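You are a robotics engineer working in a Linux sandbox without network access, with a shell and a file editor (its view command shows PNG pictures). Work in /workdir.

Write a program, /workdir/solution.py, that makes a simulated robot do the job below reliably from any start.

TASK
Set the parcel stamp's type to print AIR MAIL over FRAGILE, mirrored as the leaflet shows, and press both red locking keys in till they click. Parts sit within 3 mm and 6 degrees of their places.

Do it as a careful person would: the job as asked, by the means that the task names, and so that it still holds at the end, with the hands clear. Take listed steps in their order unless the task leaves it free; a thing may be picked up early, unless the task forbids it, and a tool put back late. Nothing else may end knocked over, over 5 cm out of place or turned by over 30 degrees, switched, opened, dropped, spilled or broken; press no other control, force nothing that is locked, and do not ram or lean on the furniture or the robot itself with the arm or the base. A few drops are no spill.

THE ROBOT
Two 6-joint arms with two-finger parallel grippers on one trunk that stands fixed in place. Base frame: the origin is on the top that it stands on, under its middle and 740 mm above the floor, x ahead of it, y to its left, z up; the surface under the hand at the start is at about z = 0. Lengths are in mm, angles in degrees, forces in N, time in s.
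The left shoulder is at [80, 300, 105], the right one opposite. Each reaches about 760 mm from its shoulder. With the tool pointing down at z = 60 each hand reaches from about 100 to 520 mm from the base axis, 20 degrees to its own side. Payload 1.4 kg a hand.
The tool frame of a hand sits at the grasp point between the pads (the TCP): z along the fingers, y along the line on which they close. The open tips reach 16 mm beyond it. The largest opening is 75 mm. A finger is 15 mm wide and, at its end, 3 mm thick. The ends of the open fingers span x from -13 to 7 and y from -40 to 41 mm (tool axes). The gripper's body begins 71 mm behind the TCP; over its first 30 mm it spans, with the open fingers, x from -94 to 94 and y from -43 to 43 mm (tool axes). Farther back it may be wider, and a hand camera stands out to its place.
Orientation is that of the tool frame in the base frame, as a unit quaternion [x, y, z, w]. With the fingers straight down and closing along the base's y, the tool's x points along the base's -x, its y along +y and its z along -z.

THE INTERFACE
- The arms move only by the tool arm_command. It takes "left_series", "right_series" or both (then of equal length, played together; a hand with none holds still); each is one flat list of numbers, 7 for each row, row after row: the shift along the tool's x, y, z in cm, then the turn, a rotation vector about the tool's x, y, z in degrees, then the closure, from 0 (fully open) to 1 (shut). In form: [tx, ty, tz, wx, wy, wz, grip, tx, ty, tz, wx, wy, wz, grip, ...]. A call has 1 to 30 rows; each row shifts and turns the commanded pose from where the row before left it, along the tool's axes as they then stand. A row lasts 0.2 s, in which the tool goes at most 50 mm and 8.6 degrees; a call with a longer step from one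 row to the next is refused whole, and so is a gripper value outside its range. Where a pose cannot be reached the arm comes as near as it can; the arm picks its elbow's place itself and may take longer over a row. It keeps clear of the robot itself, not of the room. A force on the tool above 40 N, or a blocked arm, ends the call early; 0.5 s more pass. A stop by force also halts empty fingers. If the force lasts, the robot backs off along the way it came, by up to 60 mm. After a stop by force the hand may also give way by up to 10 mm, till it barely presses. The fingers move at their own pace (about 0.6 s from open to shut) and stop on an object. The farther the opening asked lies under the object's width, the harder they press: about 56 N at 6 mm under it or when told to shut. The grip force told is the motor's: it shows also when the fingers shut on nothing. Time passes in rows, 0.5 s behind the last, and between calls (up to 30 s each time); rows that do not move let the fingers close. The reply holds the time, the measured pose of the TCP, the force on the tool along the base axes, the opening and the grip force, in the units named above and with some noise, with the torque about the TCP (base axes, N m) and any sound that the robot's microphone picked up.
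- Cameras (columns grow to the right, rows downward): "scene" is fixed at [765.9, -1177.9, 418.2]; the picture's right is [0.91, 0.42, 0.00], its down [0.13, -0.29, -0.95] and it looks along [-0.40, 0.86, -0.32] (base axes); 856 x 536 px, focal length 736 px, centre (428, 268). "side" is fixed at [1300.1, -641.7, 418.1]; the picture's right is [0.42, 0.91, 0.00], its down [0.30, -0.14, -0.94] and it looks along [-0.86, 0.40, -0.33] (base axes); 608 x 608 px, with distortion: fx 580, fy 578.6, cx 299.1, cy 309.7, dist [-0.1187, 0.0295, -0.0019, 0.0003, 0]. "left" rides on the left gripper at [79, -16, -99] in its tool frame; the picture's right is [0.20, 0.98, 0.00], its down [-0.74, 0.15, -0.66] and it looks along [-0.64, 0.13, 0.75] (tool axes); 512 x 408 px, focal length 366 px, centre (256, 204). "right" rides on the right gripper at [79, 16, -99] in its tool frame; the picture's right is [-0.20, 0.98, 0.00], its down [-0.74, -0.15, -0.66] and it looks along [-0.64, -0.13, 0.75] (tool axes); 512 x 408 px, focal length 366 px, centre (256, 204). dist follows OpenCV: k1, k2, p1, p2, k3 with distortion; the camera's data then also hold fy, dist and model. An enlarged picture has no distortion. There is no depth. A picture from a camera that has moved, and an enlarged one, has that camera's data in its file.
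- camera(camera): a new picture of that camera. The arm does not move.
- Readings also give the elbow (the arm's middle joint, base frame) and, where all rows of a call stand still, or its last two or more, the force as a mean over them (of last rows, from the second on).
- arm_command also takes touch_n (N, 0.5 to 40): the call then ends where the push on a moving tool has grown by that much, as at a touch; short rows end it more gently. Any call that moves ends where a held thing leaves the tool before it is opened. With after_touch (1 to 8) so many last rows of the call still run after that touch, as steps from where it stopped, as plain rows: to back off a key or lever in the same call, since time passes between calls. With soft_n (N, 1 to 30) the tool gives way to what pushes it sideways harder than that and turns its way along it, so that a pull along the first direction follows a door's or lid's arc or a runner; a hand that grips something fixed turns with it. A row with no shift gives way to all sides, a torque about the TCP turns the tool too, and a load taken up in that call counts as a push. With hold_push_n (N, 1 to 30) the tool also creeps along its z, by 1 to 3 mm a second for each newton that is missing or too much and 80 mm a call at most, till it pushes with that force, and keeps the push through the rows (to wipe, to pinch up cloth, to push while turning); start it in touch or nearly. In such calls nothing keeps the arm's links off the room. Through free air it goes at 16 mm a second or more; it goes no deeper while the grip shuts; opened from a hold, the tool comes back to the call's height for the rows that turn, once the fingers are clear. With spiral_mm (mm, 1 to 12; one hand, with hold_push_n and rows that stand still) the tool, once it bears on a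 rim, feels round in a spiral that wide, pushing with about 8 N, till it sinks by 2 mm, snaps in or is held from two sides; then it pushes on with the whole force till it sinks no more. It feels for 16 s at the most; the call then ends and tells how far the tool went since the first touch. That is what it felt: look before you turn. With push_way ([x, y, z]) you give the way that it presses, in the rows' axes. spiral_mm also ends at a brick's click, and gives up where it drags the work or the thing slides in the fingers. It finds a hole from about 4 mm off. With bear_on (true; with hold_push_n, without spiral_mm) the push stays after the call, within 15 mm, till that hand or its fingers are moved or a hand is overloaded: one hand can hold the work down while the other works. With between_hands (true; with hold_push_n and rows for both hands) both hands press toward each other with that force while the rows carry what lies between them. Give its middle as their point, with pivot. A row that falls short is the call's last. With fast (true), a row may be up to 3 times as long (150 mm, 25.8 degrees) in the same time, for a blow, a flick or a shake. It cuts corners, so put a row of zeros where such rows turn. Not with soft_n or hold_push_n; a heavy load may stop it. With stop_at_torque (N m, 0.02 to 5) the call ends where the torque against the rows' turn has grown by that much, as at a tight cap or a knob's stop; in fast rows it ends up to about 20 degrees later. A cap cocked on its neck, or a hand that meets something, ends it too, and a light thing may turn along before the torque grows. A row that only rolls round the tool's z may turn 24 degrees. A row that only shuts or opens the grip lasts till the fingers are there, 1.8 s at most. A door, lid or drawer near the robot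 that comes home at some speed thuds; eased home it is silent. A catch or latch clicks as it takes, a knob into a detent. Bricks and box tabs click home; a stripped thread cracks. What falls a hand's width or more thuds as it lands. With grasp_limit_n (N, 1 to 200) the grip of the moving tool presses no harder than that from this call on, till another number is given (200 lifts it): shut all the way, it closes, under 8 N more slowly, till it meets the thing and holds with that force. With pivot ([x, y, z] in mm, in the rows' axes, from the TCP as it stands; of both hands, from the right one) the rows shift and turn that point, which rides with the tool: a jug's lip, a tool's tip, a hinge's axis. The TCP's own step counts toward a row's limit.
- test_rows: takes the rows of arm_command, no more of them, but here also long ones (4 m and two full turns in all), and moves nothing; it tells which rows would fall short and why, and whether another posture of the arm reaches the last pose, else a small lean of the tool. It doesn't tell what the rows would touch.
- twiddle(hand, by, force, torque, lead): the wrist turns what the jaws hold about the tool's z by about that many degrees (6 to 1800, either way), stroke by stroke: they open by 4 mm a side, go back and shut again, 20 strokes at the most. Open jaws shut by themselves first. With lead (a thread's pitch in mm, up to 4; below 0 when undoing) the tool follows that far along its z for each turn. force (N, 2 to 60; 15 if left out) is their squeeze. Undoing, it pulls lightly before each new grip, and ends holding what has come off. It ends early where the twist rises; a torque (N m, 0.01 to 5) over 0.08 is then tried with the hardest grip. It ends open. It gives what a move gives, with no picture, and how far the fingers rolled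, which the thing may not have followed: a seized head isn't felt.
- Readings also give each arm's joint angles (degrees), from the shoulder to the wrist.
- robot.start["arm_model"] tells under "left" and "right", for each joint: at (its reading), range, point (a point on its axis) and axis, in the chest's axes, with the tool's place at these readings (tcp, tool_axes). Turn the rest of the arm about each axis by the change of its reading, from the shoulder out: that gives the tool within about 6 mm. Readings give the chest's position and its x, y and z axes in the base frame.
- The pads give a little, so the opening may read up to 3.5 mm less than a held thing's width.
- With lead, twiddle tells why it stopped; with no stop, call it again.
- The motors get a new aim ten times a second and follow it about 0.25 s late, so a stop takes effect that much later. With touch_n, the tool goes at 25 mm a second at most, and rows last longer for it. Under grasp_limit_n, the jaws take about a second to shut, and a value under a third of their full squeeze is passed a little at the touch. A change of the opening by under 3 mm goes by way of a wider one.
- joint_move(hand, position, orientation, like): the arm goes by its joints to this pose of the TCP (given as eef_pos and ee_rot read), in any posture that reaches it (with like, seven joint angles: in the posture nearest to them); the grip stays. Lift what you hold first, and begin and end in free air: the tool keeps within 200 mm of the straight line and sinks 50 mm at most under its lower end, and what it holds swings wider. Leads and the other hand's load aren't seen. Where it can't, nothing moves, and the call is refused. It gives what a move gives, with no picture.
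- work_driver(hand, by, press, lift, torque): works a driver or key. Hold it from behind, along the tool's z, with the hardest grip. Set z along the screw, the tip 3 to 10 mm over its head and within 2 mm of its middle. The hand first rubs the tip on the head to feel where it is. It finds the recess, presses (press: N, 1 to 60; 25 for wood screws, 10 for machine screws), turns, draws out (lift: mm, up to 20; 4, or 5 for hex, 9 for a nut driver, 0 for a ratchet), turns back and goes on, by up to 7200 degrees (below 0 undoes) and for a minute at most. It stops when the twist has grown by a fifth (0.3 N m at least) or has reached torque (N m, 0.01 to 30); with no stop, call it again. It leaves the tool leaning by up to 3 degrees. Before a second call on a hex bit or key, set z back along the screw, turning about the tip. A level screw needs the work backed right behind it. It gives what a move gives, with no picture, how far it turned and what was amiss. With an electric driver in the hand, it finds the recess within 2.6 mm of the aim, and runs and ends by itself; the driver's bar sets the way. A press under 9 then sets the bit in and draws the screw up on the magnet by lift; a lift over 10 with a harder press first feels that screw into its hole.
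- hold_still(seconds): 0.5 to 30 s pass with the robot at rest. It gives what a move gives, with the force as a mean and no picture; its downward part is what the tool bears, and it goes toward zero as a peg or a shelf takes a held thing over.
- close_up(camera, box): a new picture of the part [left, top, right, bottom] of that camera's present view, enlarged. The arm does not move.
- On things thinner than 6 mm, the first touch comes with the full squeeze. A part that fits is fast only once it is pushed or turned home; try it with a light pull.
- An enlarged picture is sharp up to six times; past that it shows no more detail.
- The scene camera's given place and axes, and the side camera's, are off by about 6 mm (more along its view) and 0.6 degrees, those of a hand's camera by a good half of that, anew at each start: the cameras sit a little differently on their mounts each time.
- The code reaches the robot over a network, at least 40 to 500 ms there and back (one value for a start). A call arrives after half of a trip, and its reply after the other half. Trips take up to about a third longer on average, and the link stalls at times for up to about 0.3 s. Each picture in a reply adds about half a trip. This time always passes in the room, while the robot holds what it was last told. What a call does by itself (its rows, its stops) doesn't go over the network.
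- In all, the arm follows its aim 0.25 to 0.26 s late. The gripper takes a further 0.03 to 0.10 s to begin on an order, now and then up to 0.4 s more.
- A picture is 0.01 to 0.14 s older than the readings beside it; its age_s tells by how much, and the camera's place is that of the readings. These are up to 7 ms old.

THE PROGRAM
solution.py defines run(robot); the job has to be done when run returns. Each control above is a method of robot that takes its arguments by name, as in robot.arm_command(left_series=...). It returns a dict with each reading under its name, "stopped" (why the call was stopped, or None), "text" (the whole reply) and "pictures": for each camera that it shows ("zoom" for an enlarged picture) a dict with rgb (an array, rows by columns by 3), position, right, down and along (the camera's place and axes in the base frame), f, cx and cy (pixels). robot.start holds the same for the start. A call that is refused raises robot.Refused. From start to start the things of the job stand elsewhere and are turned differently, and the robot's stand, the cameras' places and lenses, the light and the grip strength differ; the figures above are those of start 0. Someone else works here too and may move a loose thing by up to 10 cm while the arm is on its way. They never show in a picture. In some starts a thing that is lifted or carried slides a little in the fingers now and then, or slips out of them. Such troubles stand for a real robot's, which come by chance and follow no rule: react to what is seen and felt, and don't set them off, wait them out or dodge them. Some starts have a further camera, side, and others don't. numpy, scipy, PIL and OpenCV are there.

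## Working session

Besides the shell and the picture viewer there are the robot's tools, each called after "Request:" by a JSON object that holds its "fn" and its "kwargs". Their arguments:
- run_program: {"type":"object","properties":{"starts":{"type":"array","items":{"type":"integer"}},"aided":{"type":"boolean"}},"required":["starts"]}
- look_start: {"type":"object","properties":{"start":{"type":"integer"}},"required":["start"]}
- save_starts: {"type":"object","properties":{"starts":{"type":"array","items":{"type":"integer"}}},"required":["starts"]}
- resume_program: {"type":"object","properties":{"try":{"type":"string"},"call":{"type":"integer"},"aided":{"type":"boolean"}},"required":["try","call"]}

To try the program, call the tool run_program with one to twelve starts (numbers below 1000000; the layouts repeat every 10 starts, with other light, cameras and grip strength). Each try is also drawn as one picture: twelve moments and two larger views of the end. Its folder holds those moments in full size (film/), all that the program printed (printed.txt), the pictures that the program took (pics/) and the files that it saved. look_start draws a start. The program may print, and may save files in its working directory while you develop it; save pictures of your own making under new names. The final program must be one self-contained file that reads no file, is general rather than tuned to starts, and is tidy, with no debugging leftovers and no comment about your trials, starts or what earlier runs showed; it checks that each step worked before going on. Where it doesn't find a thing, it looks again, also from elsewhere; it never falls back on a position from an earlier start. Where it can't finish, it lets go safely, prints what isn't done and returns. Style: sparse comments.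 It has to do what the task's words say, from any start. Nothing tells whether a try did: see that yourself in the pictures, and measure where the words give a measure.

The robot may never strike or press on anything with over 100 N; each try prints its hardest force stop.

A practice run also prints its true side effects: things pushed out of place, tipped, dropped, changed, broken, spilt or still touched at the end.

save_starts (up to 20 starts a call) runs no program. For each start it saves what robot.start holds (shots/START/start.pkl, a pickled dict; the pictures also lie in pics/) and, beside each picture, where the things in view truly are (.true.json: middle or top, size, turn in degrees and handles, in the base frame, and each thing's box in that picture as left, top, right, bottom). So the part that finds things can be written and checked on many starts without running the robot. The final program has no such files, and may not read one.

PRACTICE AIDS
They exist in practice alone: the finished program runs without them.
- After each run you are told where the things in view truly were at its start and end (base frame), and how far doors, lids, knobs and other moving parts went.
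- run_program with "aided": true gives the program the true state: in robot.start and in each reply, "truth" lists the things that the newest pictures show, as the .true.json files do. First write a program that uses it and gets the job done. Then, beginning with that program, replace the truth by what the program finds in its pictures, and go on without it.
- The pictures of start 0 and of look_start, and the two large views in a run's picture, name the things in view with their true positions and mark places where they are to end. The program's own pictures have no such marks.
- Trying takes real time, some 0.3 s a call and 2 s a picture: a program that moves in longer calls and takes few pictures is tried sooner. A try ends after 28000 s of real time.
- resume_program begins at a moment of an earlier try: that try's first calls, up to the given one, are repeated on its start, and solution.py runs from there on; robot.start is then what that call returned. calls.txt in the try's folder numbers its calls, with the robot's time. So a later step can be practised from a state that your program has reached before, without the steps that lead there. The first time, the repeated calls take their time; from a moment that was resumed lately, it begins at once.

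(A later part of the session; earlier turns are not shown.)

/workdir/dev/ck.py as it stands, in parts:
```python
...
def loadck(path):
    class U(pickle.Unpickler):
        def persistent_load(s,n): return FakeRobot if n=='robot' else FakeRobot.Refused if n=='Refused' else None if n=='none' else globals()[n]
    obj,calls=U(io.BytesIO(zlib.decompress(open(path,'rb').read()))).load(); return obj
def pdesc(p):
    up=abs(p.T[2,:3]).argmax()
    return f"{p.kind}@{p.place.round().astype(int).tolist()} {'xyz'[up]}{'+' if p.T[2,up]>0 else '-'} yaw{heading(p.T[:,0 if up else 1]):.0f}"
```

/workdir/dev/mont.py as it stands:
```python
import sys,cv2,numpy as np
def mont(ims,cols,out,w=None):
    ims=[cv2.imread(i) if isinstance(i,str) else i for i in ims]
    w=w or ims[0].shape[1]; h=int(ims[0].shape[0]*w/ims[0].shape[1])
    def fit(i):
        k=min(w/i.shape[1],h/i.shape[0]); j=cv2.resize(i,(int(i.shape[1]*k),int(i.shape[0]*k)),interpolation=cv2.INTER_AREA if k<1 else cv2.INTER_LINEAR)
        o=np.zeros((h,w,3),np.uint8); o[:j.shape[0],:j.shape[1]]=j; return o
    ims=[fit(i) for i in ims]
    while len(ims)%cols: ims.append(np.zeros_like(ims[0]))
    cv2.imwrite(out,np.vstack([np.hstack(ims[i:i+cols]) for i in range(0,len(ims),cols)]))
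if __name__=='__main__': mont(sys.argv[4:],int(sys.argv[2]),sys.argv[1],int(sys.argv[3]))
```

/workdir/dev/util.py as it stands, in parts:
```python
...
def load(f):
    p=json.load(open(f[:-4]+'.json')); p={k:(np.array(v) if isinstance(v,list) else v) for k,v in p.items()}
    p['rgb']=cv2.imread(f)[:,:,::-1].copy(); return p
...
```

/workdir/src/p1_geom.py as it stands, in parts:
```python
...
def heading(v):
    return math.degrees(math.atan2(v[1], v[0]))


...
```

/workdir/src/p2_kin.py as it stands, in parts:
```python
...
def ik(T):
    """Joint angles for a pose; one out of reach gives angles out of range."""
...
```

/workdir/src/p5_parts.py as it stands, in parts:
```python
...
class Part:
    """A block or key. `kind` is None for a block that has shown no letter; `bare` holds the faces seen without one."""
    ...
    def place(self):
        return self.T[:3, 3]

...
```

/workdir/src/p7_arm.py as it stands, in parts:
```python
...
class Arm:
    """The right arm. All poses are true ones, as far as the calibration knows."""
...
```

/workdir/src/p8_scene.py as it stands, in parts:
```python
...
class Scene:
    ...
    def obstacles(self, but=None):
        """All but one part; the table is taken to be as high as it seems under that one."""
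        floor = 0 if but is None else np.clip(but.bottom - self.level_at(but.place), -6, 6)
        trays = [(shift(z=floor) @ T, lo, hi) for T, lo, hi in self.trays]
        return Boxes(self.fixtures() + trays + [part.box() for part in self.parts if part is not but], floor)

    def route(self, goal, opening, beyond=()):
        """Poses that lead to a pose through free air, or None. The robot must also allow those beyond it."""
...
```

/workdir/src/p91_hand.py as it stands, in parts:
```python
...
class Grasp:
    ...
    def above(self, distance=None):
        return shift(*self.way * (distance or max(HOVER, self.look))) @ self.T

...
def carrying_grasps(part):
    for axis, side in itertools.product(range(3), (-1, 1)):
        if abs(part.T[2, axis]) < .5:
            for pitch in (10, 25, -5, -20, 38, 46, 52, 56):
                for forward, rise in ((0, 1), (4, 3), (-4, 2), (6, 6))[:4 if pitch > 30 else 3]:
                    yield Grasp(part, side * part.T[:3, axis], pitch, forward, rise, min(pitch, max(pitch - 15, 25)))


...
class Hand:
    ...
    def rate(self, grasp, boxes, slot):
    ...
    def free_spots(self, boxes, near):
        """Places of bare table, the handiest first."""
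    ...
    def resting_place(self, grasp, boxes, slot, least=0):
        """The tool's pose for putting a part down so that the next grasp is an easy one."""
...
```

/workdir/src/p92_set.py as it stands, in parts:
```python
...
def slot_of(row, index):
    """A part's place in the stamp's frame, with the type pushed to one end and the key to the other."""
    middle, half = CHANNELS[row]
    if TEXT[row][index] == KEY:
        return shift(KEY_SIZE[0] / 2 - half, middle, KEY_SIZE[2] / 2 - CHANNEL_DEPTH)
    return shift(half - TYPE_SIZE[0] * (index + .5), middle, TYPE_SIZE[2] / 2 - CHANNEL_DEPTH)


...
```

```bash
cd /workdir; sed -n 1,30p runs/049_start66/notes.txt | cut -c1-420; echo ...; sed -n 250,284p runs/049_start66/notes.txt | cut -c1-260; ls runs/049_start66 | head -30
```

```text
[63 c152 24s] survey A@[480, -152, 11] z+ yaw106 R@[585, -366, 20] z+ yaw5 M@[587, -292, 11] z+ yaw-143 T@[638, -457, 20] z+ yaw-45 Y@[671, -490, 20] z+ yaw-45 P@[710, -451, 20] z+ yaw-45 key@[370, -430, 10] z+ yaw26 key@[684, -285, 10] z+ yaw48 E@[267, -257, 11] z+ yaw-153 G@[364, -114, 11] z+ yaw57 I@[266, -332, 11] z+ yaw-4 F@[411, -120, 11] z+ yaw-134 L@[325, -348, 11] z+ yaw-7 None@[170, 37, 8] x- yaw-149 I@[271
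[63 c152 24s] find A A@[480, -152, 11] z+ yaw106
[63 c153 25s] plan A rank0 final=True b0.08 p16>16 o36 e1.5 look9
[64 c156 25s] reread True A@[478, -151, 11] z+ yaw107 0.4
[65 c158 25s] plan A rank0 final=True b0.08 p16>16 o36 e1.5 look9
[66 c161 25s] reread True A@[478, -151, 11] z+ yaw107 0.6
[67 c167 25s] check_hold 1.81 19.2 [-0.6  0.3 18.2] [-0. -0. 90.]
[68 c171 26s] check_hold 1.68 19.2 [-0.7  0.3 18.5] [-1.  0. 90.]
[69 c172 26s] measure True 0.87 [-1.4 -0.1  1.1] -44.69 side+1
[69 c177 26s] slide 56.1 [56.  21.2 14. ] F [-3. -4. -1.]
[69 c181 26s] press [56.1 20. ] h 1.07 [54.1 19.9] F 1.6
[69 c183 26s] push 13.07 went [14.17 -0.66  0.1 ] calls 1 F [-6. -5. -3.]
[70 c186 27s] measure True 0.78 [-0.3 -0.5  1.4] -44.63 side+1
[70 c186 27s] stands A True [-0.6 -0.1  0. ] q 0.79
[70 c186 27s] find I I@[266, -332, 11] z+ yaw-4
[70 c187 27s] plan I rank0 final=True b0.08 p16>16 o36 e2.0 look9
[71 c190 27s] reread True I@[269, -334, 10] z+ yaw175 -0.5
[72 c192 27s] plan I rank0 final=True b0.08 p16>16 o36 e2.0 look9
[73 c195 27s] reread True I@[269, -335, 10] z+ yaw175 -0.2
[74 c200 27s] check_hold 1.8 18.9 [-1.8  0.5 17.8] [ 0.  0. 90.]
[75 c204 28s] check_hold 1.67 18.9 [-1.9  0.5 18. ] [-1.  0. 90.]
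[76 c205 28s] measure True 0.83 [-1.4  0.4  0.9] -44.54 side+1
[76 c211 28s] slide 40.1 [41.  21.4 15.5] F [-0. -1. -1.]
[76 c215 28s] press [40.1 20. ] h 1.59 [40.7 19. ] F 2.9
[76 c217 28s] push 10.59 went [10.19 -0.66 -0.08] calls 1 F [-4. -4. -2.]
[77 c220 29s] measure True 0.84 [ 0.3 -0.9  0.8] -44.77 side+1
[77 c220 29s] stands I True [-1.7  0.3 -0.2] q 0.76
[77 c220 29s] find R R@[585, -366, 20] z+ yaw5
[77 c221 29s] plan R rank0 final=True b0.15 p24>24 o36 e1.9 look9
[78 c225 31s] reread True R@[581, -365, 24] z+ yaw-2 12.1
...
[186 c751 75s] plan G rank0 final=True b-0.06 p6>6 o36 e1.6 look9
[187 c754 75s] reread True G@[364, -115, 12] z+ yaw56 1.0
[188 c758 75s] check_hold 1.77 18.7 [-5.5  0.4 17.3] [-0.  0. 90.]
[189 c762 75s] check_hold 1.69 19.2 [-5.7  0.3 17.7] [-1.  0. 90.]
[190 c763 76s] measure True 0.72 [ 1.2 -0.3  1.5] -44.89 side+1
[190 c768 76s] slide -0.1 [ -0.4 -19.9  14.9] F [-4. -2. -2.]
[190 c769 76s] press [ -0.1 -20. ] h 0.98 [ -0.3 -20. ] F 2.3
[190 c773 76s] push 11.37 went [ 9.61  0.02 -0.14] calls 3 F [3. 1. 2.]
[191 c776 76s] measure True 0.74 [-0.6  0.1  1.9] -44.53 side+1
[191 c776 76s] stands G True [-1.2  0.5  0.2] q 0.82
[191 c776 76s] find I I@[165, 34, 14] x- yaw-148
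[191 c783 95s] plan I rank2 final=False b0.11 p0>0 o36 e2.0 look9 LOOSE skew1 [ 78.  27.  92.  61.  90. -44.] [-43.  25.]
[192 c786 96s] reread True I@[166, 33, 12] x- yaw-148 3.9
[193 c794 118s] plan I rank2 final=False b0.12 p0>0 o36 e2.0 look9 LOOSE skew1 [ 78.  27.  93.  60.  90. -44.] [-43.  25.]
[194 c797 118s] reread True I@[167, 33, 13] x- yaw-148 4.9
[194 c802 118s] check_hold 0.74 19.2 [ 5.5  0.  17.2] [-89.   1.   0.]
[194 c804 118s] check_hold 0.74 19.2 [ 5.5  0.  17.2] [-89.   1.   0.]
[194 c807 118s] put_down I@[121, 59, 8] x- yaw-147
[194 c807 118s] find I I@[121, 59, 8] x- yaw-147
[194 c808 118s] plan I rank1 final=False b0.00 p10>10 o36 e2.0 look9
[195 c811 119s] reread True I@[120, 60, 14] x- yaw-147 6.1
[196 c824 137s] ! plan the part is out of reach
[196 c824 137s] !! SETBACK the part is out of reach
[196 c825 137s] recover None
[196 c825 137s] find I I@[120, 60, 14] x- yaw-147
[197 c828 138s] reread True I@[120, 60, 15] x- yaw-147 6.9
[197 c828 138s] examine True I@[120, 60, 15] x- yaw-147
[197 c840 157s] ! plan the part is out of reach
[197 c840 157s] !! SETBACK the part is out of reach
[197 c841 157s] recover None
[197 c841 157s] find I I@[120, 60, 15] x- yaw-147
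[198 c844 158s] reread True I@[120, 60, 15] x- yaw-148 7.1
[198 c844 158s] examine True I@[120, 60, 15] x- yaw-148
[198 c856 176s] ! plan the part is out of reach
[198 c856 176s] !! SETBACK the part is out of reach
calls.txt
ck_0152.z
film
film.png
log.pkl
notes.txt
pics
printed.txt
solution.py
```

```bash
cd /workdir; cat src/p2_kin.py src/p6_room.py; cat dev/ck.py dev/lib.py dev/pics.py
```

```text
# ---------------------------------------------------------------- the right arm's build

BASE = np.array([60., -300, 105])
LOW = np.array([-148., -88, 26, -88, 2, -118])  # the elbow is straight at 13.8, and unsteady near that
HIGH = np.array([173., 118, 175, 88, 178, 118])
DOWN = np.diag([-1., 1, -1])
UPPER_ARM, FOREARM, WRIST_DROP = 264, np.array([245., 0, 60]), 74
WRIST_TO_TCP = np.array([44, 0, 166.3])
FULL_OPENING = 75
PARKED = np.array([0., -25, 65, 84, 90, 0])


def chain(q):
    """The tool's pose, and a point on each joint's axis with that axis."""
    yaw = rz(q[0])
    shoulder = BASE + 20 * yaw[:, 0]
    elbow = shoulder + yaw @ ry(q[1])[:, 2] * UPPER_ARM
    knuckle = elbow + yaw @ ry(q[1] + q[2] - 90) @ FOREARM
    pitch = yaw @ ry(q[1] + q[2] + q[3] - 180)
    wrist = knuckle - WRIST_DROP * pitch[:, 2]
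    R = pitch @ rx(90 - q[4]) @ rz(-q[5]) @ DOWN
    points = np.array([BASE, shoulder, elbow, knuckle, wrist, wrist])
    axes = np.array([yaw[:, 2], yaw[:, 1], yaw[:, 1], yaw[:, 1], -pitch[:, 0], R[:, 2]])
    return pose(R, wrist + R @ WRIST_TO_TCP), points, axes


def fk(q):
    return chain(q)[0]


def ik(T):
    """Joint angles for a pose; one out of reach gives angles out of range."""
    wrist = T[:3, 3] - T[:3, :3] @ WRIST_TO_TCP - BASE
    q0 = heading(wrist)
    R = rz(-q0) @ T[:3, :3] @ DOWN
    pitch = math.atan2(R[0, 2], R[2, 2])
    r = math.hypot(*wrist[:2]) - 20 + WRIST_DROP * math.sin(pitch)
    z = wrist[2] + WRIST_DROP * math.cos(pitch)

    def angle(a, b, opposite):
        return math.degrees(math.acos(min(1, max(-1, (a * a + b * b - opposite ** 2) / (2 * a * b)))))

    span, forearm = math.hypot(r, z), math.hypot(*FOREARM)
    q1 = heading((z, r)) - angle(UPPER_ARM, span, forearm)
    q2 = 180 - angle(UPPER_ARM, forearm, span) + heading(FOREARM[::2])
    lean = math.degrees(math.asin(min(1, max(-1, R[1, 2]))))
    return np.array([q0, q1, q2, math.degrees(pitch) + 180 - q1 - q2, 90 + lean, -heading((R[1, 1], R[1, 0]))])


def polar(azimuth, radius, height, tilt=0, roll=0):
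    """A tool pose about the arm's base; a positive tilt points the fingers outward."""
    turn = rz(azimuth)
    return pose(turn @ ry(-tilt) @ DOWN @ rz(roll), turn[:, 0] * radius + (*BASE[:2], height))


def finger_hulls(opening):
    tip = [(7, 0, 16), (7, 3, 16), (-4, 0, 16), (-4, 3, 16), (7, 0, -15), (7, 9, -15), (-33, 0, -15), (-33, 4, -15)]
    root = [(7, 0, -15), (7, 9, -15), (-33, 0, -15), (7, 0, -60), (7, 24, -45), (7, 27, -60),
            (-52, 0, -35), (-52, 12, -35), (-94, 0, -51), (-94, 25, -60)]
    return [(np.array(hull) + (0, opening / 2, 0)) * (1, side, 1) for hull in (tip, root) for side in (-1, 1)]


# ---------------------------------------------------------------- keeping clear of things

def finger_back(z):
    """Where a finger's slanted back, and its pad's end, lie along the tool's x."""
    return np.interp(z, (-51, -46, -35, 12, 16), (-94, -70, -52, -7.8, -7.6))


def hand_balls(opening):
    """Balls (x, y, z, radius) in the tool's frame that stand for the hand."""
    balls = []
    for z in (16, 12, 8, 4, 0, -5, -10, -16, -23, -30, -37, -44, -51):
        back = finger_back(z)
        thick = np.interp(z, (-45, -15, 0, 16), (25, 10, 6, 3))
        for x in np.linspace(back, 7, 4 if z > -10 else 6):
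            balls += [(x, side * (opening / 2 + out), z, 0) for side in (-1, 1) for out in (0, thick)]
    wide = max(43, opening / 2 + 28)
    balls += [(x, y, -72, 12) for x in np.linspace(-85, -2, 6) for y in np.linspace(9 - wide, wide - 9, 6)]
    balls += [(-44, 0, z, 31) for z in (-100, -125)] + [(86, 17, -109, 19)]
    balls += [(x, x / 5, -112, 9) for x in (0, 15, 30, 45, 60)]
    return np.array(balls, float)


def arm_balls(points, axes):
    elbow, knuckle, wrist = points[2:5]
    balls = [(*(elbow + t * (knuckle - elbow)), 48) for t in np.linspace(0, 1, 7)]
    return np.array(balls + [(*(wrist - d * axes[4]), 38) for d in (-10, 20, 50)])


class Boxes:
    """Things in the way, each as (pose, low corner, high corner)."""

    def __init__(self, boxes, floor=0.):
        self.boxes, self.floor = boxes, floor
        frames = np.array([inv(T @ pose(p=np.add(lo, hi) / 2)) for T, lo, hi in boxes])
        self.turns, self.shifts = frames[:, :3, :3].transpose(0, 2, 1), frames[:, None, :3, 3]
        self.halves = np.array([np.subtract(hi, lo) / 2 for _, lo, hi in boxes])[:, None]

    def distance(self, points):
        beyond = abs(points @ self.turns + self.shifts) - self.halves
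        return (norm(np.maximum(beyond, 0), axis=2) + np.minimum(beyond.max(2), 0)).min(0)

    def screens(self, eye, points):
        """Which of the points are hidden from the eye."""
        start = eye[None] @ self.turns + self.shifts
        way = points @ self.turns + self.shifts - start + 1e-9
        a, b = (-self.halves - start) / way, (self.halves - start) / way
        enter, leave = np.minimum(a, b).max(2), np.maximum(a, b).min(2)
        return ((enter < leave) & (enter < 1) & (leave > 0)).any(0)

    def clearance(self, q, balls):
        """The room left at these joint angles, in mm; the bulky parts must keep 4 mm more than the fingertips."""
        T, points, axes = chain(q)
        hand = np.c_[apply(T, balls[:, :3]), balls[:, 3] + np.interp(balls[:, 2], (-50, -10), (4, 0))]
        every = np.vstack([hand, arm_balls(points, axes)])
        upper_arm = points[1] + np.outer(np.linspace(0, 1, 9), points[2] - points[1])
        own = (norm(hand[:, None, :3] - upper_arm, axis=2).min(1) - hand[:, 3]).min() - 35
        return min(own, (np.minimum(self.distance(every[:, :3]), every[:, 2] - self.floor) - every[:, 3]).min())


def robot_boxes():
    boxes = [(shift(), (-51, -51, 0), (51, 51, 55)), (pose(ry(-13)), (-32, -32, 0), (32, 32, 480)),
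             (shift(60, 300), (-150, -55, 60), (70, 55, 640)), (shift(60, 300), (0, -75, 320), (260, 75, 640))]
    for side in (-300, 300):
        boxes += [(shift(60, side), (-36, -100, 0), (36, 100, 20)), (shift(60, side), (-38, -38, 0), (38, 38, 75))]
    return boxes


def leaflet_boxes(T, half=LEAFLET_HALF):
    return [(T @ pose(rx(LEAFLET_LEAN)), (-half, -2, -8), (half, LEAFLET_HEIGHT + 5, 3)),
            (T, (-.75 * half, 65, 0), (.75 * half, 200, 110))]


def joint_steps(a, b, mm=40, degrees=7.5):
    """Joint angles from a to b, so close together that the tool can go from each to the next in one row."""
    count = max(1, math.ceil(abs(b - a).max() / degrees))
    while True:
        steps = np.linspace(a, b, count + 1)
        poses = [fk(q) for q in steps]
        worst = (np.array([gap(A, B) for A, B in zip(poses, poses[1:])]) / (mm, degrees)).max()
        if worst <= 1:
            return list(steps[1:])
        count = math.ceil(count * worst)


def line_steps(A, B, mm=40, degrees=7.5):
    """Poses from A to B, one to a row. An elbow that is nearly straight must go slowly, or the arm swings."""
    (distance, angle), elbow = gap(A, B), (ik(A)[2], ik(B)[2])
    rows = distance / mm, angle / degrees, abs(elbow[0] - elbow[1]) / max(.7, (min(elbow) - 24) / 6)
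    move, count = twist(A, B), max(1, math.ceil(max(rows) - 1e-6))
    return [pose(rot(move[3:] * t) @ A[:3, :3], A[:3, 3] + move[:3] * t) for t in np.arange(1, count + 1) / count]
from lib import *
import zlib,io
class FakeRobot:
    class Refused(Exception): pass
def loadck(path):
    class U(pickle.Unpickler):
        def persistent_load(s,n): return FakeRobot if n=='robot' else FakeRobot.Refused if n=='Refused' else None if n=='none' else globals()[n]
    obj,calls=U(io.BytesIO(zlib.decompress(open(path,'rb').read()))).load(); return obj
def pdesc(p):
    up=abs(p.T[2,:3]).argmax()
    return f"{p.kind}@{p.place.round().astype(int).tolist()} {'xyz'[up]}{'+' if p.T[2,up]>0 else '-'} yaw{heading(p.T[:,0 if up else 1]):.0f}"
import glob,pickle,json,sys,time,os
for _f in sorted(glob.glob('/workdir/src/p[0-9]*.py')): exec(compile(open(_f).read(),_f,'exec'))
from util import load,dataset
from mont import mont
np.set_printoptions(precision=2,suppress=True,linewidth=170)
def rgb(v): return np.clip(np.exp(v.log)-10,0,255).astype(np.uint8)
def show(v,T,S,col=(0,255,0),im=None,k=1):
    im=cv2.resize(rgb(v),None,fx=k,fy=k,interpolation=cv2.INTER_CUBIC) if im is None else im
    for a,b,*_ in S:
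        P=apply(T,[a,b])
        if ((P-v.eye)@v.T[:3,2]).min()<10: continue
        p,q=(v.project(P)+.5)*k-.5
        if max(abs(p).max(),abs(q).max())<1e4: cv2.line(im,tuple((p*16).astype(int)),tuple((q*16).astype(int)),col,1,cv2.LINE_AA,4)
    return im
def box_lines(sz):
    h=np.array(sz)/2; S=[]
    for i in range(3):
        for u in (-1,1):
            for v in (-1,1): S.append([np.roll([-1,u,v],i)*h,np.roll([1,u,v],i)*h])
    return np.array(S)
def out(ims,cols,w=None,name='a'): mont([np.ascontiguousarray(i[:,:,::-1]) for i in ims],cols,f'/workdir/v/{name}.png',w)
def mask_hand(v,cal,grow=4):
    T=v.T@inv(cal.mount)
    for h in finger_hulls(v.opening)+[corners((-94,-43,-84),(7,43,-64))]: v.hide(apply(T,h),grow)
def fixedcam(f):
    p=np.array(load(f)['position']); return norm(p-BASE)>860 or p[2]>520
def loadrun(run):
    L=pickle.load(open(run+'/log.pkl','rb')); F=[f for f in sorted(glob.glob(run+'/pics/*.png'),key=lambda f:int(f.split('/')[-1].split('_')[0])) if '/000_' not in f and '_scene' not in f and abs(norm(load(f)['position'])-0)>0 and not fixedcam(f)]
    if len(F)==len(L['log'])+1: F=F[1:]
    assert len(F)==len(L['log']),(len(F),len(L['log']))
    for e,f in zip(L['log'],F): e['file']=f
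    return L
def mkview(e,T=None):
    v=View(load(e['file']),e['open']); v.T=e['T'] if T is None else T; v.hand=v.T@inv(e['T'])@e['hand']
    for hull in finger_hulls(v.opening)+[corners((-94,-43,-84),(7,43,-64))]: v.hide(apply(v.hand,hull),3*v.f/366)
    return v
import sys,glob,cv2
from mont import mont
run=sys.argv[1]; F=[f for f in sorted(glob.glob(f'/workdir/runs/{run}*/pics/*.png'),key=lambda f:int(f.split('/')[-1].split('_')[0])) if '/000_' not in f]
idx=[]
for a in sys.argv[2].split(','):
    idx+=list(range(int(a.split(':')[0]),int(a.split(':')[1])+1)) if ':' in a else [int(a)]
ims=[]
for i in idx:
    im=cv2.imread(F[i-1 if i>0 else i]); cv2.putText(im,str(i),(4,22),0,.8,(0,0,255),2); ims.append(im)
cols=int(sys.argv[3]) if len(sys.argv)>3 else 3
mont(ims,cols,'/workdir/v/a.png',int(sys.argv[4]) if len(sys.argv)>4 else None)
```

```bash
cd /workdir/dev; python3 pics.py 049_start66 192,195,197,198 4 380; cat ../src/p7_arm.py; sed -n 1,60p dbg.py
```

```text
# ---------------------------------------------------------------- moving and looking

class Setback(Exception):
    """A step went wrong; the job may go on after a new look."""


def closure_for(opening):
    return min(1, max(0, 1 - opening / FULL_OPENING))


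def series(path, closure):
    steps = [inv(A) @ B for A, B in zip(path, path[1:])]
    return [float(x) for step in steps for x in (*(step[:3, 3] / 10), *rotvec(step), closure)]


class Arm:
    """The right arm. All poses are true ones, as far as the calibration knows."""

    def __init__(self, robot):
        self.robot, self.clicks = robot, 0
        self.note(robot.start)
        self.calibration = Calibration(inv(self.told) @ camera_pose(robot.start["pictures"]["right"]))
        self.aim, self.closure, self.open_view = self.told, 0., None

    def note(self, reply):
        self.told = pose(Rotation.from_quat(reply["right_ee_rot"]).as_matrix(), reply["right_eef_pos"])
        self.opening, self.force = reply["right_opening"], np.array(reply["right_wrist_force"])
        self.clicks += any(sound in reply.get("text", "").lower() for sound in ("click", "snap"))

    @property
    def T(self):
        return self.calibration.true(self.told)

    @property
    def goal(self):
        return self.calibration.true(self.aim)

    def slack(self, T):
        """Degrees left to the nearest joint limit at a pose."""
        q = ik(T)
        told = q - self.calibration.offsets
        return min((told - LOW).min(), (HIGH - told).min(), q[2] - LOW[2])

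    def aims(self, poses):
        return [fk(ik(T) - self.calibration.offsets) for T in poses]

    def allows(self, poses, opening):
        """Whether the robot would go through these poses; it keeps a wide berth from its own body."""
        path = [self.aim] + self.aims(poses[::-math.ceil(len(poses) / 30)][::-1])
        return "fall short" not in self.robot.test_rows(right_series=series(path, closure_for(opening)))["text"]

    def play(self, poses, **options):
        """Runs through the poses, one to a row; gives the reason if the robot stopped early."""
        aims = self.aims(poses)
        aims = [step for A, B in zip([self.aim] + aims, aims) for step in line_steps(A, B, 49, 8.5)]
        for first in range(0, len(aims), 30):
            path = [self.aim] + aims[first:first + 30]
            reply = self.robot.arm_command(right_series=series(path, self.closure), **options)
            self.note(reply)
            stopped = reply["stopped"] or ("out of reach" if "out of reach" in reply["text"] else None)
            self.aim = self.told if stopped else path[-1]
            if stopped:
                return stopped
        return None

    def line(self, T, mm=40, **options):
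        return self.play(line_steps(self.goal, T, mm) + [T], **options)

    def nudge(self, T, **options):
        """Moves by what is missing to a pose, which makes up for the joints' friction and sag."""
        return self.line(T @ inv(self.T) @ self.goal, **options)

    def settle(self, T, within=.5, tries=3, mm=40):
        """Nudges till the pose is reached, or till something holds the hand back."""
        before = math.inf
        for _ in range(tries):
            miss = max(gap(self.T, T))
            if miss < within or miss > max(2.5, .8 * before) or self.nudge(T, mm=mm):
                break
            before = miss

    def wait(self, seconds):
        self.note(self.robot.hold_still(seconds=seconds))

    def steady(self):
        """Waits while the arm may still swing; a stretched one does so for long."""
        if ik(self.T)[2] < 55:
            self.wait(2)

    def set_jaws(self, opening):
        """The opening for the rows to come."""
        self.closure = closure_for(opening)

    def jaws(self, opening):
        self.set_jaws(opening)
        self.play([self.goal] * 2)

    def park_left(self):
        """Folds the left arm up over its base, before it turns: a wall may stand close by."""
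        start = self.robot.start
        q = ik(pose(Rotation.from_quat(start["left_ee_rot"]).as_matrix(), np.add(start["left_eef_pos"], (0, -600, 0))))
        folded = np.r_[q[0], PARKED[1:]]
        steps = [q] + joint_steps(q, folded) + joint_steps(folded, PARKED)
        self.robot.arm_command(left_series=series([fk(step) for step in steps], 0))

    def look(self, box=None):
        reply = self.robot.camera(camera="right") if box is None else self.robot.close_up(camera="right", box=box)
        view = self.locate(View(reply["pictures"]["right" if box is None else "zoom"], self.opening))
        if box is None and self.opening > 70:
            self.open_view = view
        return view

    def locate(self, view):
        view.T = self.calibration.camera(view)
        view.hand = view.T @ inv(self.calibration.mount)
        view.free = np.ones_like(view.free)
        margin = view.f / 366 * (3 if self.calibration.x.any() else 14)
        for hull in finger_hulls(view.opening) + [corners((-94, -43, -84), (7, 43, -64))]:
            view.hide(apply(view.hand, hull), margin)
        return view

    def imagine(self, T):
        """The frame of the wide picture that the open hand would take at a pose."""
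        view = copy.copy(self.open_view)
        view.T = T @ self.calibration.mount
        return view

    def zoom(self, point, span):
        """An enlarged picture, `span` mm high, around a point."""
        view = self.imagine(self.T)
        size = np.array(view.free.shape[::-1])
        half = size * min(.5, max(1 / 12, span * view.scale(point) / size[1] / 2))
        middle = np.clip(view.project(point) + .5, half, size - half)
        return self.look([float(x) for x in np.clip(np.r_[middle - half, middle + half], 0, np.tile(size, 2))])


import pickle,time
NOTES=open('notes.txt','w')
class Dbg:
    LOG=[]; tag=None; t0=0; truth={}
def note(*a):
    print(f'[{len(Dbg.LOG)} c{Dbg.calls} {time.process_time()-Dbg.t0:.0f}s]',*[np.round(x,2) if isinstance(x,(np.ndarray,float,np.floating)) else x for x in a],file=NOTES,flush=True)
class Spy:
    def __init__(s,robot): s.r=robot; s.start=robot.start; s.Refused=robot.Refused; Dbg.calls=0; Dbg.t0=time.process_time()
    def __getattr__(s,k):
        f=getattr(s.r,k)
        def g(**kw):
            Dbg.calls+=1; r=f(**kw)
            Dbg.text=r.get('text','')
            if r.get('truth'): Dbg.truth=r['truth']
            return r
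        return g
_look=Arm.look
def _lk(s,box=None):
    v=_look(s,box); Dbg.LOG.append(dict(T=v.T,told=v.told,open=v.opening,tag=Dbg.tag,hand=v.hand,call=Dbg.calls)); return v
Arm.look=_lk
def pdesc(p):
    up=abs(p.T[2,:3]).argmax()
    return f"{p.kind}@{p.place.round().astype(int).tolist()} {'xyz'[up]}{'+' if p.T[2,up]>0 else '-'} yaw{heading(p.T[:,0 if up else 1]):.0f}"
def dump(sc,name='log.pkl'):
    arm=sc.arm
    pickle.dump(dict(log=Dbg.LOG,white=sc.white,stamp=sc.stamp,leaflet=sc.leaflet,x=arm.calibration.x,mount=arm.calibration.mount,trays=sc.trays,green=sc.green,unseen=sc.unseen,parts=[(p.kind,p.T,p.bare) for p in sc.parts]),open(name,'wb'))
import io,base64,zlib
class _P(pickle.Pickler):
    def persistent_id(s,o):
        if isinstance(o,Spy): return 'robot'
        if isinstance(o,type) and o.__name__=='Refused': return 'Refused'
        if isinstance(o,type) and globals().get(o.__name__) is o and o.__module__==Spy.__module__: return o.__name__
        if isinstance(o,np.ndarray) and o.ndim==3 and o.shape[:2]==(408,512): return 'none'
def checkpoint(obj):
    f=io.BytesIO(); _P(f,4).dump((obj,Dbg.calls)); open(f'ck_{Dbg.calls:04d}.z','wb').write(zlib.compress(f.getvalue()))
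def restore(robot):
    class U(pickle.Unpickler):
        def persistent_load(s,n): return robot if n=='robot' else robot.Refused if n=='Refused' else None if n=='none' else globals()[n]
    obj,Dbg.calls=U(io.BytesIO(zlib.decompress(base64.b64decode(STATE)))).load(); return obj
STATE=None
def watch(cls,name,fmt=None):
    f=getattr(cls,name)
    def g(s,*a,**k):
        try: r=f(s,*a,**k)
        except Setback as e: note('!',name,e); raise
        x=fmt(s,r,*a,**k) if fmt else [r]
        if x: note(name,*x)
        return r
    setattr(cls,name,g)
```

View /workdir/v/a.png

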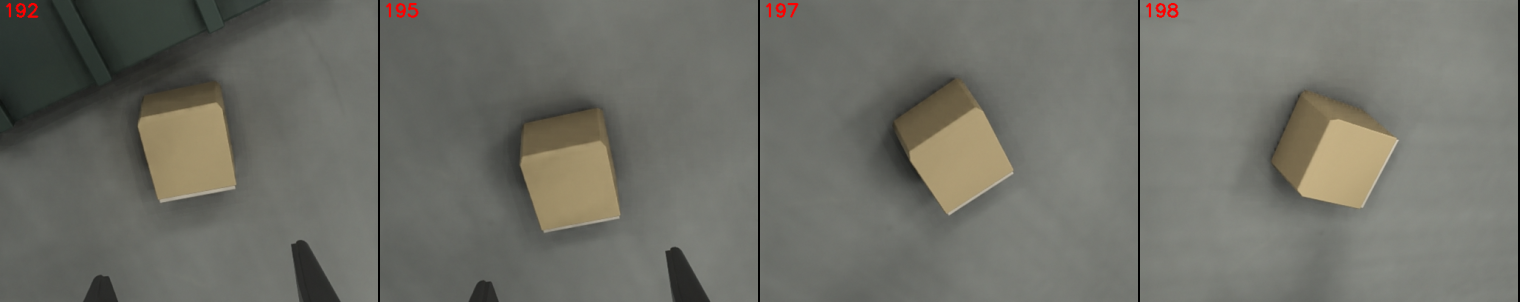

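View /workdir/runs/049_start66/film.png

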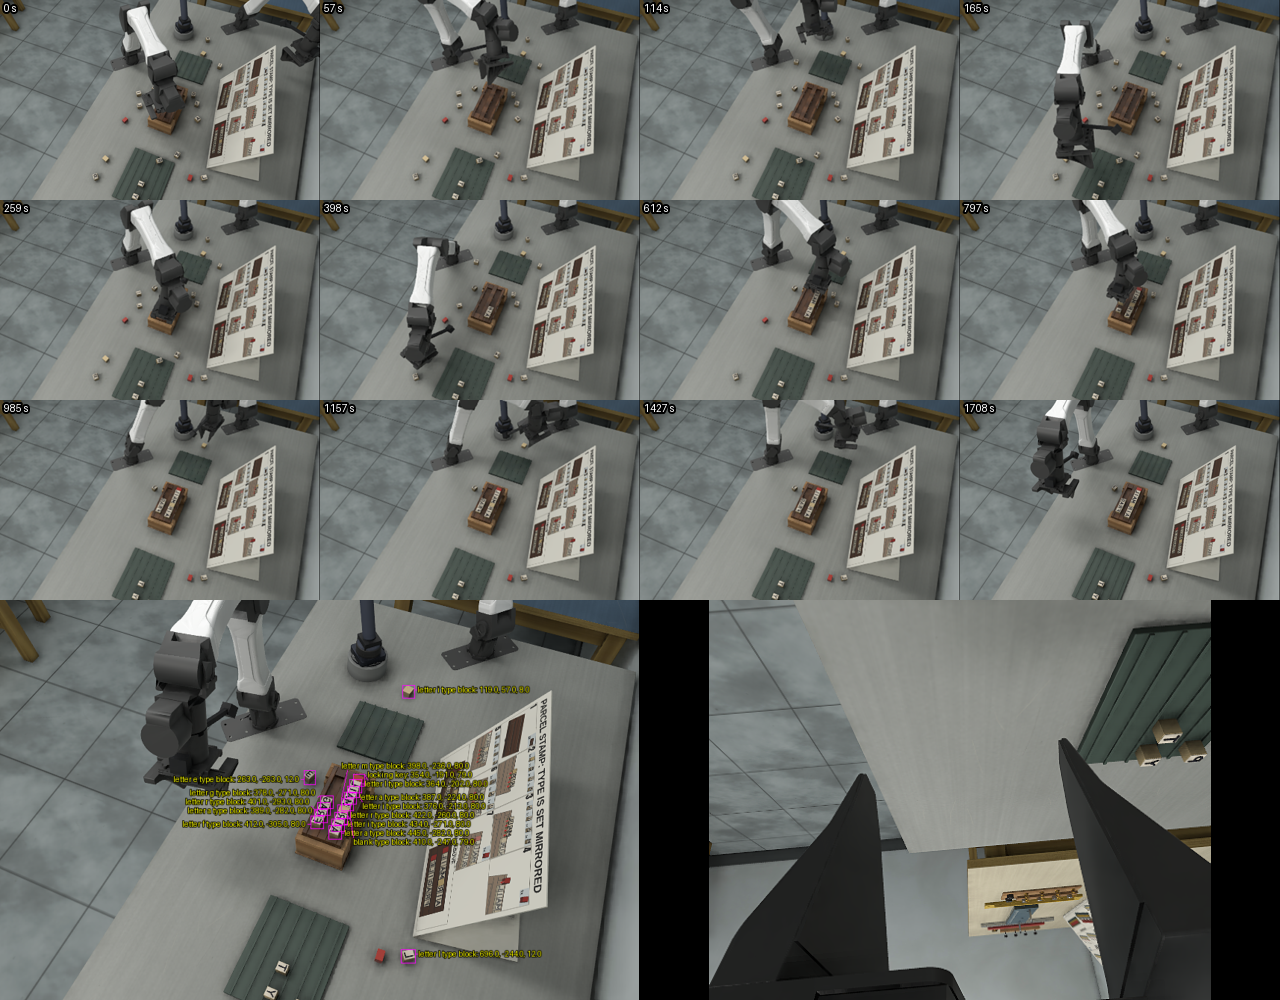

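```bash
cd /workdir/dev; cp -r ../src src_bak8; cat > t_p66.py <<'E'
from ck import *
import lib
job=loadck('../runs/049_start66/ck_0152.z'); L=pickle.load(open('../runs/049_start66/log.pkl','rb'))
sc,hand,arm=job.scene,job.hand,job.arm
Arm.allows=lambda *a:True
print([pdesc(p) for p in sc.parts])
sc.parts=[]
for k,T,b in L['parts']:
    p=Part(k,T); p.bare=b; sc.parts.append(p)
sc.unseen=L['unseen']; sc.trays=L['trays']
print([pdesc(p) for p in sc.parts], sc.unseen.sum(), len(sc.unseen))
print([(T[:2,3].round(),heading(T[:,0]),hi) for T,lo,hi in sc.trays], sc.stamp[:3,3])
part=[p for p in sc.parts if p.kind=='I'][0]; slot=sc.stamp@slot_of(1,4)
boxes=sc.obstacles(part)
print('floor',boxes.floor)
hand.table=cv2.convexHull(np.float32([*hand.table, *(part.place[:2] for part in sc.parts)]))[:, 0]
print(np.array(hand.free_spots(boxes,part.place)).round())
for g in carrying_grasps(part):
    if hand.rate(g,boxes,slot): print(g.pitch,g.ease,ik(g.T).round(), hand.resting_place(g,boxes,slot) is not None, sc.route(g.above(),g.opening) is not None)
E
OMP_NUM_THREADS=1 python3 t_p66.py
```

```text
['A@[480, -152, 11] z+ yaw106', 'R@[585, -366, 20] z+ yaw5', 'M@[587, -292, 11] z+ yaw-143', 'T@[638, -457, 20] z+ yaw-45', 'Y@[671, -490, 20] z+ yaw-45', 'P@[710, -451, 20] z+ yaw-45', 'key@[370, -430, 10] z+ yaw26', 'key@[684, -285, 10] z+ yaw48', 'E@[267, -257, 11] z+ yaw-153', 'G@[364, -114, 11] z+ yaw57', 'I@[266, -332, 11] z+ yaw-4', 'F@[411, -120, 11] z+ yaw-134', 'L@[325, -348, 11] z+ yaw-7', 'None@[170, 37, 8] x- yaw-149', 'I@[271, 72, 11] z+ yaw43', 'L@[704, -236, 11] z+ yaw-10', 'None@[500, -550, 11] z+ yaw119', 'R@[552, -603, 11] z+ yaw90', 'A@[133, -196, 11] z+ yaw-34', 'A@[93, 97, 11] z+ yaw-107']
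['T@[638, -457, 20] z+ yaw-45', 'Y@[671, -490, 20] z+ yaw-45', 'P@[710, -451, 20] z+ yaw-45', 'key@[684, -285, 10] z+ yaw48', 'E@[267, -257, 11] z+ yaw-153', 'L@[704, -236, 11] z+ yaw-10', 'I@[119, 62, 14] x- yaw-147'] 468 1873
[(array([213., -55.]), 45.0, (np.float64(88.85281372070312), np.float64(76.12489318847656), 8)), (array([ 618., -442.]), 45.0, (np.float64(84.61016845703125), np.float64(101.58073425292969), 8))] [ 391.55 -246.57   76.  ]
floor 5.752530069405186
[[ 119.   62.   14.]
 [  96.  -10.   12.]
 [ 336. -370.   12.]
 [ 360.  -82.   12.]
 [ 312. -130.   12.]
 [ 432. -130.   12.]
 [ 264. -346.   12.]
 [  72. -130.   12.]
 [ 264. -178.   12.]
 [ 480. -178.   12.]
 [ 312. -298.   12.]
 [ 408. -394.   12.]
 [ 216. -226.   12.]
 [ 216. -298.   12.]]
10 2.0 [ 82.  23.  97.  52.  83. -40.] False False
10 2.0 [ 82.  23.  97.  52.  83. -41.] False False
10 2.0 [ 83.  24.  96.  53.  84. -40.] False False
25 2.0 [ 77.  14. 111.  37.  72. -43.] False True
25 2.0 [ 76.  13. 112.  38.  72. -44.] False True
25 2.0 [ 77.  14. 110.  37.  72. -43.] False False
-5 1.635317594583526 [ 86.  35.  81.  68.  93. -36.] False False
-5 1.638957151345513 [ 86.  34.  82.  68.  93. -37.] False False
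-5 1.5863112318706318 [ 87.  36.  79.  69.  93. -36.] False False
38 2.0 [ 71.   8. 123.  24.  61. -45.] False True
38 2.0 [ 71.   7. 123.  24.  61. -45.] False True
38 2.0 [ 72.   8. 122.  24.  61. -44.] False True
38 2.0 [ 71.   7. 123.  25.  61. -46.] False True
46 1.860572336312665 [ 68.   6. 129.  15.  54. -45.] False True
46 2.0 [ 67.   5. 129.  16.  54. -46.] False True
46 2.0 [ 69.   6. 128.  14.  54. -44.] False True
46 2.0 [ 67.   4. 129.  17.  53. -46.] False True
-5 1.6941672283879958 [74. 34. 82. 67. 87. 41.] False True
-5 1.6948544057269732 [75. 34. 83. 67. 87. 42.] False True
-5 1.6485179831640608 [74. 35. 81. 68. 87. 41.] False True
```

```bash
cd /workdir/runs; for s in 52 53 61 64 68 69 65; do echo "== $s"; grep -B4 -E "SETBACK|STOP|BUG" 049_start$s/notes.txt | grep -vE "^--|find |! (plan|approach)" | cut -c1-150 ; done | head -120
```

```text
== 52
[162 c643 86s] plan R rank2 final=False b-1.24 p53>53 o40 e1.8 look9 LOOSE skew19 [-25.  65.  41.  21.  93.  27.] [-140.    0.]
[163 c648 87s] reread False R@[688, -581, 14] z+ yaw52 3.7
[163 c648 87s] lose R@[688, -581, 14] z+ yaw52
[165 c650 87s] !! SETBACK the part is not where it was
[229 c975 164s] plan key rank2 final=False b-2.07 p59>59 o33 e1.2 look30 LOOSE skew37 [-2. 69. 39. 13. 98. 37.] [-135.   36.]
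[230 c979 164s] reread False key@[775, -323, 10] z+ yaw34 0.0
[230 c979 164s] lose key@[775, -323, 10] z+ yaw34
[231 c980 164s] !! SETBACK the part is not where it was
== 53
[143 c552 60s] reread True P@[627, -534, 20] z+ yaw-45 9.0
[144 c554 61s] plan R rank1 final=False b0.00 p46>31 o36 e1.4 look30
[145 c558 62s] reread True R@[655, -555, 11] z+ yaw133 0.0
[145 c563 62s] lose R@[655, -555, 11] z+ yaw133
[145 c563 62s] !! SETBACK the fingers missed the part
== 61
[70 c182 25s] plan I rank0 final=True b0.15 p24>24 o36 e2.0 look9
[71 c185 26s] reread False I@[287, -283, 11] z+ yaw67 0.0
[71 c185 26s] lose I@[287, -283, 11] z+ yaw67
[73 c187 26s] !! SETBACK the part is not where it was
[166 c648 110s] plan R rank2 final=False b-0.53 p0>0 o40 e1.2 look9 LOOSE skew17 [ 13.  47.  61.  72.  90. -36.] [-70. 121.]
[167 c651 111s] reread False R@[480, -235, 11] z+ yaw-114 0.0
[167 c651 111s] lose R@[480, -235, 11] z+ yaw-114
[167 c651 111s] examine True R@[480, -235, 11] z+ yaw-114
[167 c651 111s] !! SETBACK the part is not where it was
[195 c768 147s] plan A rank0 final=True b0.15 p24>24 o36 e2.0 look9
[196 c771 147s] reread True A@[121, 58, 14] z+ yaw0 3.1
[197 c777 147s] check_hold 1.84 18.9 [ 2.1  0.4 18.8] [-1.  0. 90.]
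[197 c777 147s] ! travel no free way
[197 c777 147s] !! SETBACK no free way
[201 c793 149s] plan A rank0 final=True b0.15 p24>24 o36 e2.0 look9
[202 c796 149s] reread True A@[120, 59, 13] z+ yaw0 2.7
[203 c802 149s] check_hold 1.74 19.2 [ 1.7  0.3 19. ] [-1.  0. 89.]
[203 c802 149s] ! travel no free way
[203 c802 149s] !! SETBACK no free way
[225 c904 158s] plan I rank0 final=True b0.08 p16>16 o36 e1.9 look9
[226 c907 158s] reread True I@[75, -81, 12] z+ yaw106 0.9
[227 c909 158s] plan I rank0 final=True b0.15 p24>24 o36 e2.0 look9
[227 c911 158s] TEXT right hand out of reach, approached as far as the arm can: row 2 (row 2: the arm would meet the robot's body; short by 5.0 mm and
[227 c912 158s] !! SETBACK out of reach
[228 c919 159s] plan I rank0 final=True b0.08 p16>16 o30 e1.8 look9
[229 c922 160s] reread True I@[76, -82, 12] z+ yaw106 1.1
[230 c924 160s] plan I rank0 final=True b0.15 p24>24 o36 e2.0 look9
[230 c926 160s] TEXT right hand out of reach, approached as far as the arm can: row 2 (row 2: the arm would meet the robot's body; short by 4.0 mm and
[230 c927 160s] !! SETBACK out of reach
== 64
[180 c726 99s] plan G rank1 final=False b0.00 p46>31 o36 e2.0 look9
[181 c729 100s] reread True G@[496, -86, 13] z+ yaw144 2.2
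[182 c731 100s] plan G rank1 final=False b0.00 p46>31 o36 e2.0 look9
[183 c734 100s] reread True None@[492, -83, 14] x- yaw-128 5.7
[183 c735 100s] !! SETBACK the part does not lie as it seemed
== 68
[163 c597 74s] check_hold 0.91 15.2 [ 1.8 -0.  15.4] [ 0. 89.  1.]
[163 c599 74s] lose F@[344, -136, 52] z- yaw124
[163 c599 74s] ! check_hold the part slipped out
[163 c599 74s] ! put_down the part slipped out
[163 c599 74s] !! SETBACK the part slipped out
[163 c600 74s] STOP stopped in row 2 (right hand): the held thing left the tool; the commanded pose is now the measured one
[207 c788 91s] plan I rank0 final=True b-0.43 p-24>-24 o36 e1.4 look9
[208 c793 91s] reread False I@[490, 11, 21] z+ yaw152 10.8
[208 c793 91s] lose I@[490, 11, 21] z+ yaw152
[209 c794 92s] !! SETBACK the part is not where it was
[211 c800 92s] plan I rank0 final=True b-0.43 p-24>-24 o36 e1.3 look9
[212 c804 92s] reread False I@[499, 17, 11] z+ yaw151 0.0
[212 c804 92s] lose I@[499, 17, 11] z+ yaw151
[213 c805 92s] !! SETBACK the part is not where it was
[215 c812 93s] plan I rank0 final=True b-0.43 p-24>-24 o36 e1.4 look9
[216 c816 93s] reread False I@[493, 20, 11] z+ yaw152 0.0
[216 c816 93s] lose I@[493, 20, 11] z+ yaw152
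[217 c817 93s] !! SETBACK the part is not where it was
[246 c961 103s] tighten None
[246 c962 103s] plan key rank0 final=True b-0.15 p12>12 o36 e1.8 look9
[247 c965 104s] reread False key@[82, -655, 10] z+ yaw147 0.0
[247 c965 104s] lose key@[82, -655, 10] z+ yaw147
[248 c966 104s] !! SETBACK the part is not where it was
== 69
[146 c570 60s] plan F rank1 final=False b0.00 p46>31 o36 e2.0 look9
[147 c574 60s] reread True F@[278, 236, 18] z+ yaw100 7.7
[148 c576 62s] plan F rank1 final=False b0.00 p46>31 o36 e2.0 look9
[149 c579 63s] reread True F@[276, 241, 16] z+ yaw88 4.0
[149 c580 63s] !! SETBACK the part does not lie as it seemed
[150 c585 65s] plan F rank1 final=False b0.00 p38>25 o36 e2.0 look9
[151 c588 65s] reread True F@[277, 236, 17] z+ yaw101 6.8
[152 c590 67s] plan F rank1 final=False b0.00 p38>25 o36 e2.0 look9
[153 c593 67s] reread True None@[275, 238, 15] x- yaw-168 5.0
[153 c594 67s] !! SETBACK the part does not lie as it seemed
[167 c643 78s] reread True F@[389, -66, 11] z+ yaw115 0.7
[168 c648 78s] check_hold 1.76 18.9 [-6.6 -0.  12.5] [ 2. -0. 88.]
[169 c653 78s] check_hold 1.65 18.9 [-6.6 -0.  12.5] [-1.  0. 90.]
[170 c654 79s] measure True 0.73 [0.9 0.1 0.6] -89.67 side+1
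[170 c654 79s] !! SETBACK the part has shifted in the fingers
== 65
[253 c1000 192s] plan None rank2 final=False b-0.47 p49>49 o41 e1.9 look9 LOOSE skew16 [-36.  60.  46.  30.  64. -25.] [-121.   70.]
[254 c1004 192s] reread False None@[610, -625, 15] x- yaw105 6.3
[254 c1004 192s] lose None@[610, -625, 15] x- yaw105
[256 c1006 192s] !! SETBACK the part is not where it was
```

```bash
cd /workdir/dev; cat > multi.py <<'E'
import sys,glob,cv2
from mont import mont
ims=[]
for arg in sys.argv[3:]:
    run,idx=arg.split('@')
    F=[f for f in sorted(glob.glob(f'/workdir/runs/*{run}/pics/*.png'),key=lambda f:int(f.split('/')[-1].split('_')[0])) if '/000_' not in f]
    for a in idx.split(','):
        for i in (range(int(a.split(':')[0]),int(a.split(':')[1])+1) if ':' in a else [int(a)]):
            im=cv2.imread(F[i-1]); cv2.putText(im,f'{run[-3:]}:{i}',(4,26),0,1,(0,0,255),2); ims.append(im)
mont(ims,int(sys.argv[1]),'/workdir/v/a.png',int(sys.argv[2]))
E
python3 multi.py 5 300 049_start52@163,230 049_start61@71,167 049_start68@208,212,216,247 049_start65@254 049_start69@147,149,153,169 049_start64@183 049_start53@145
```

```text
(no output)
```

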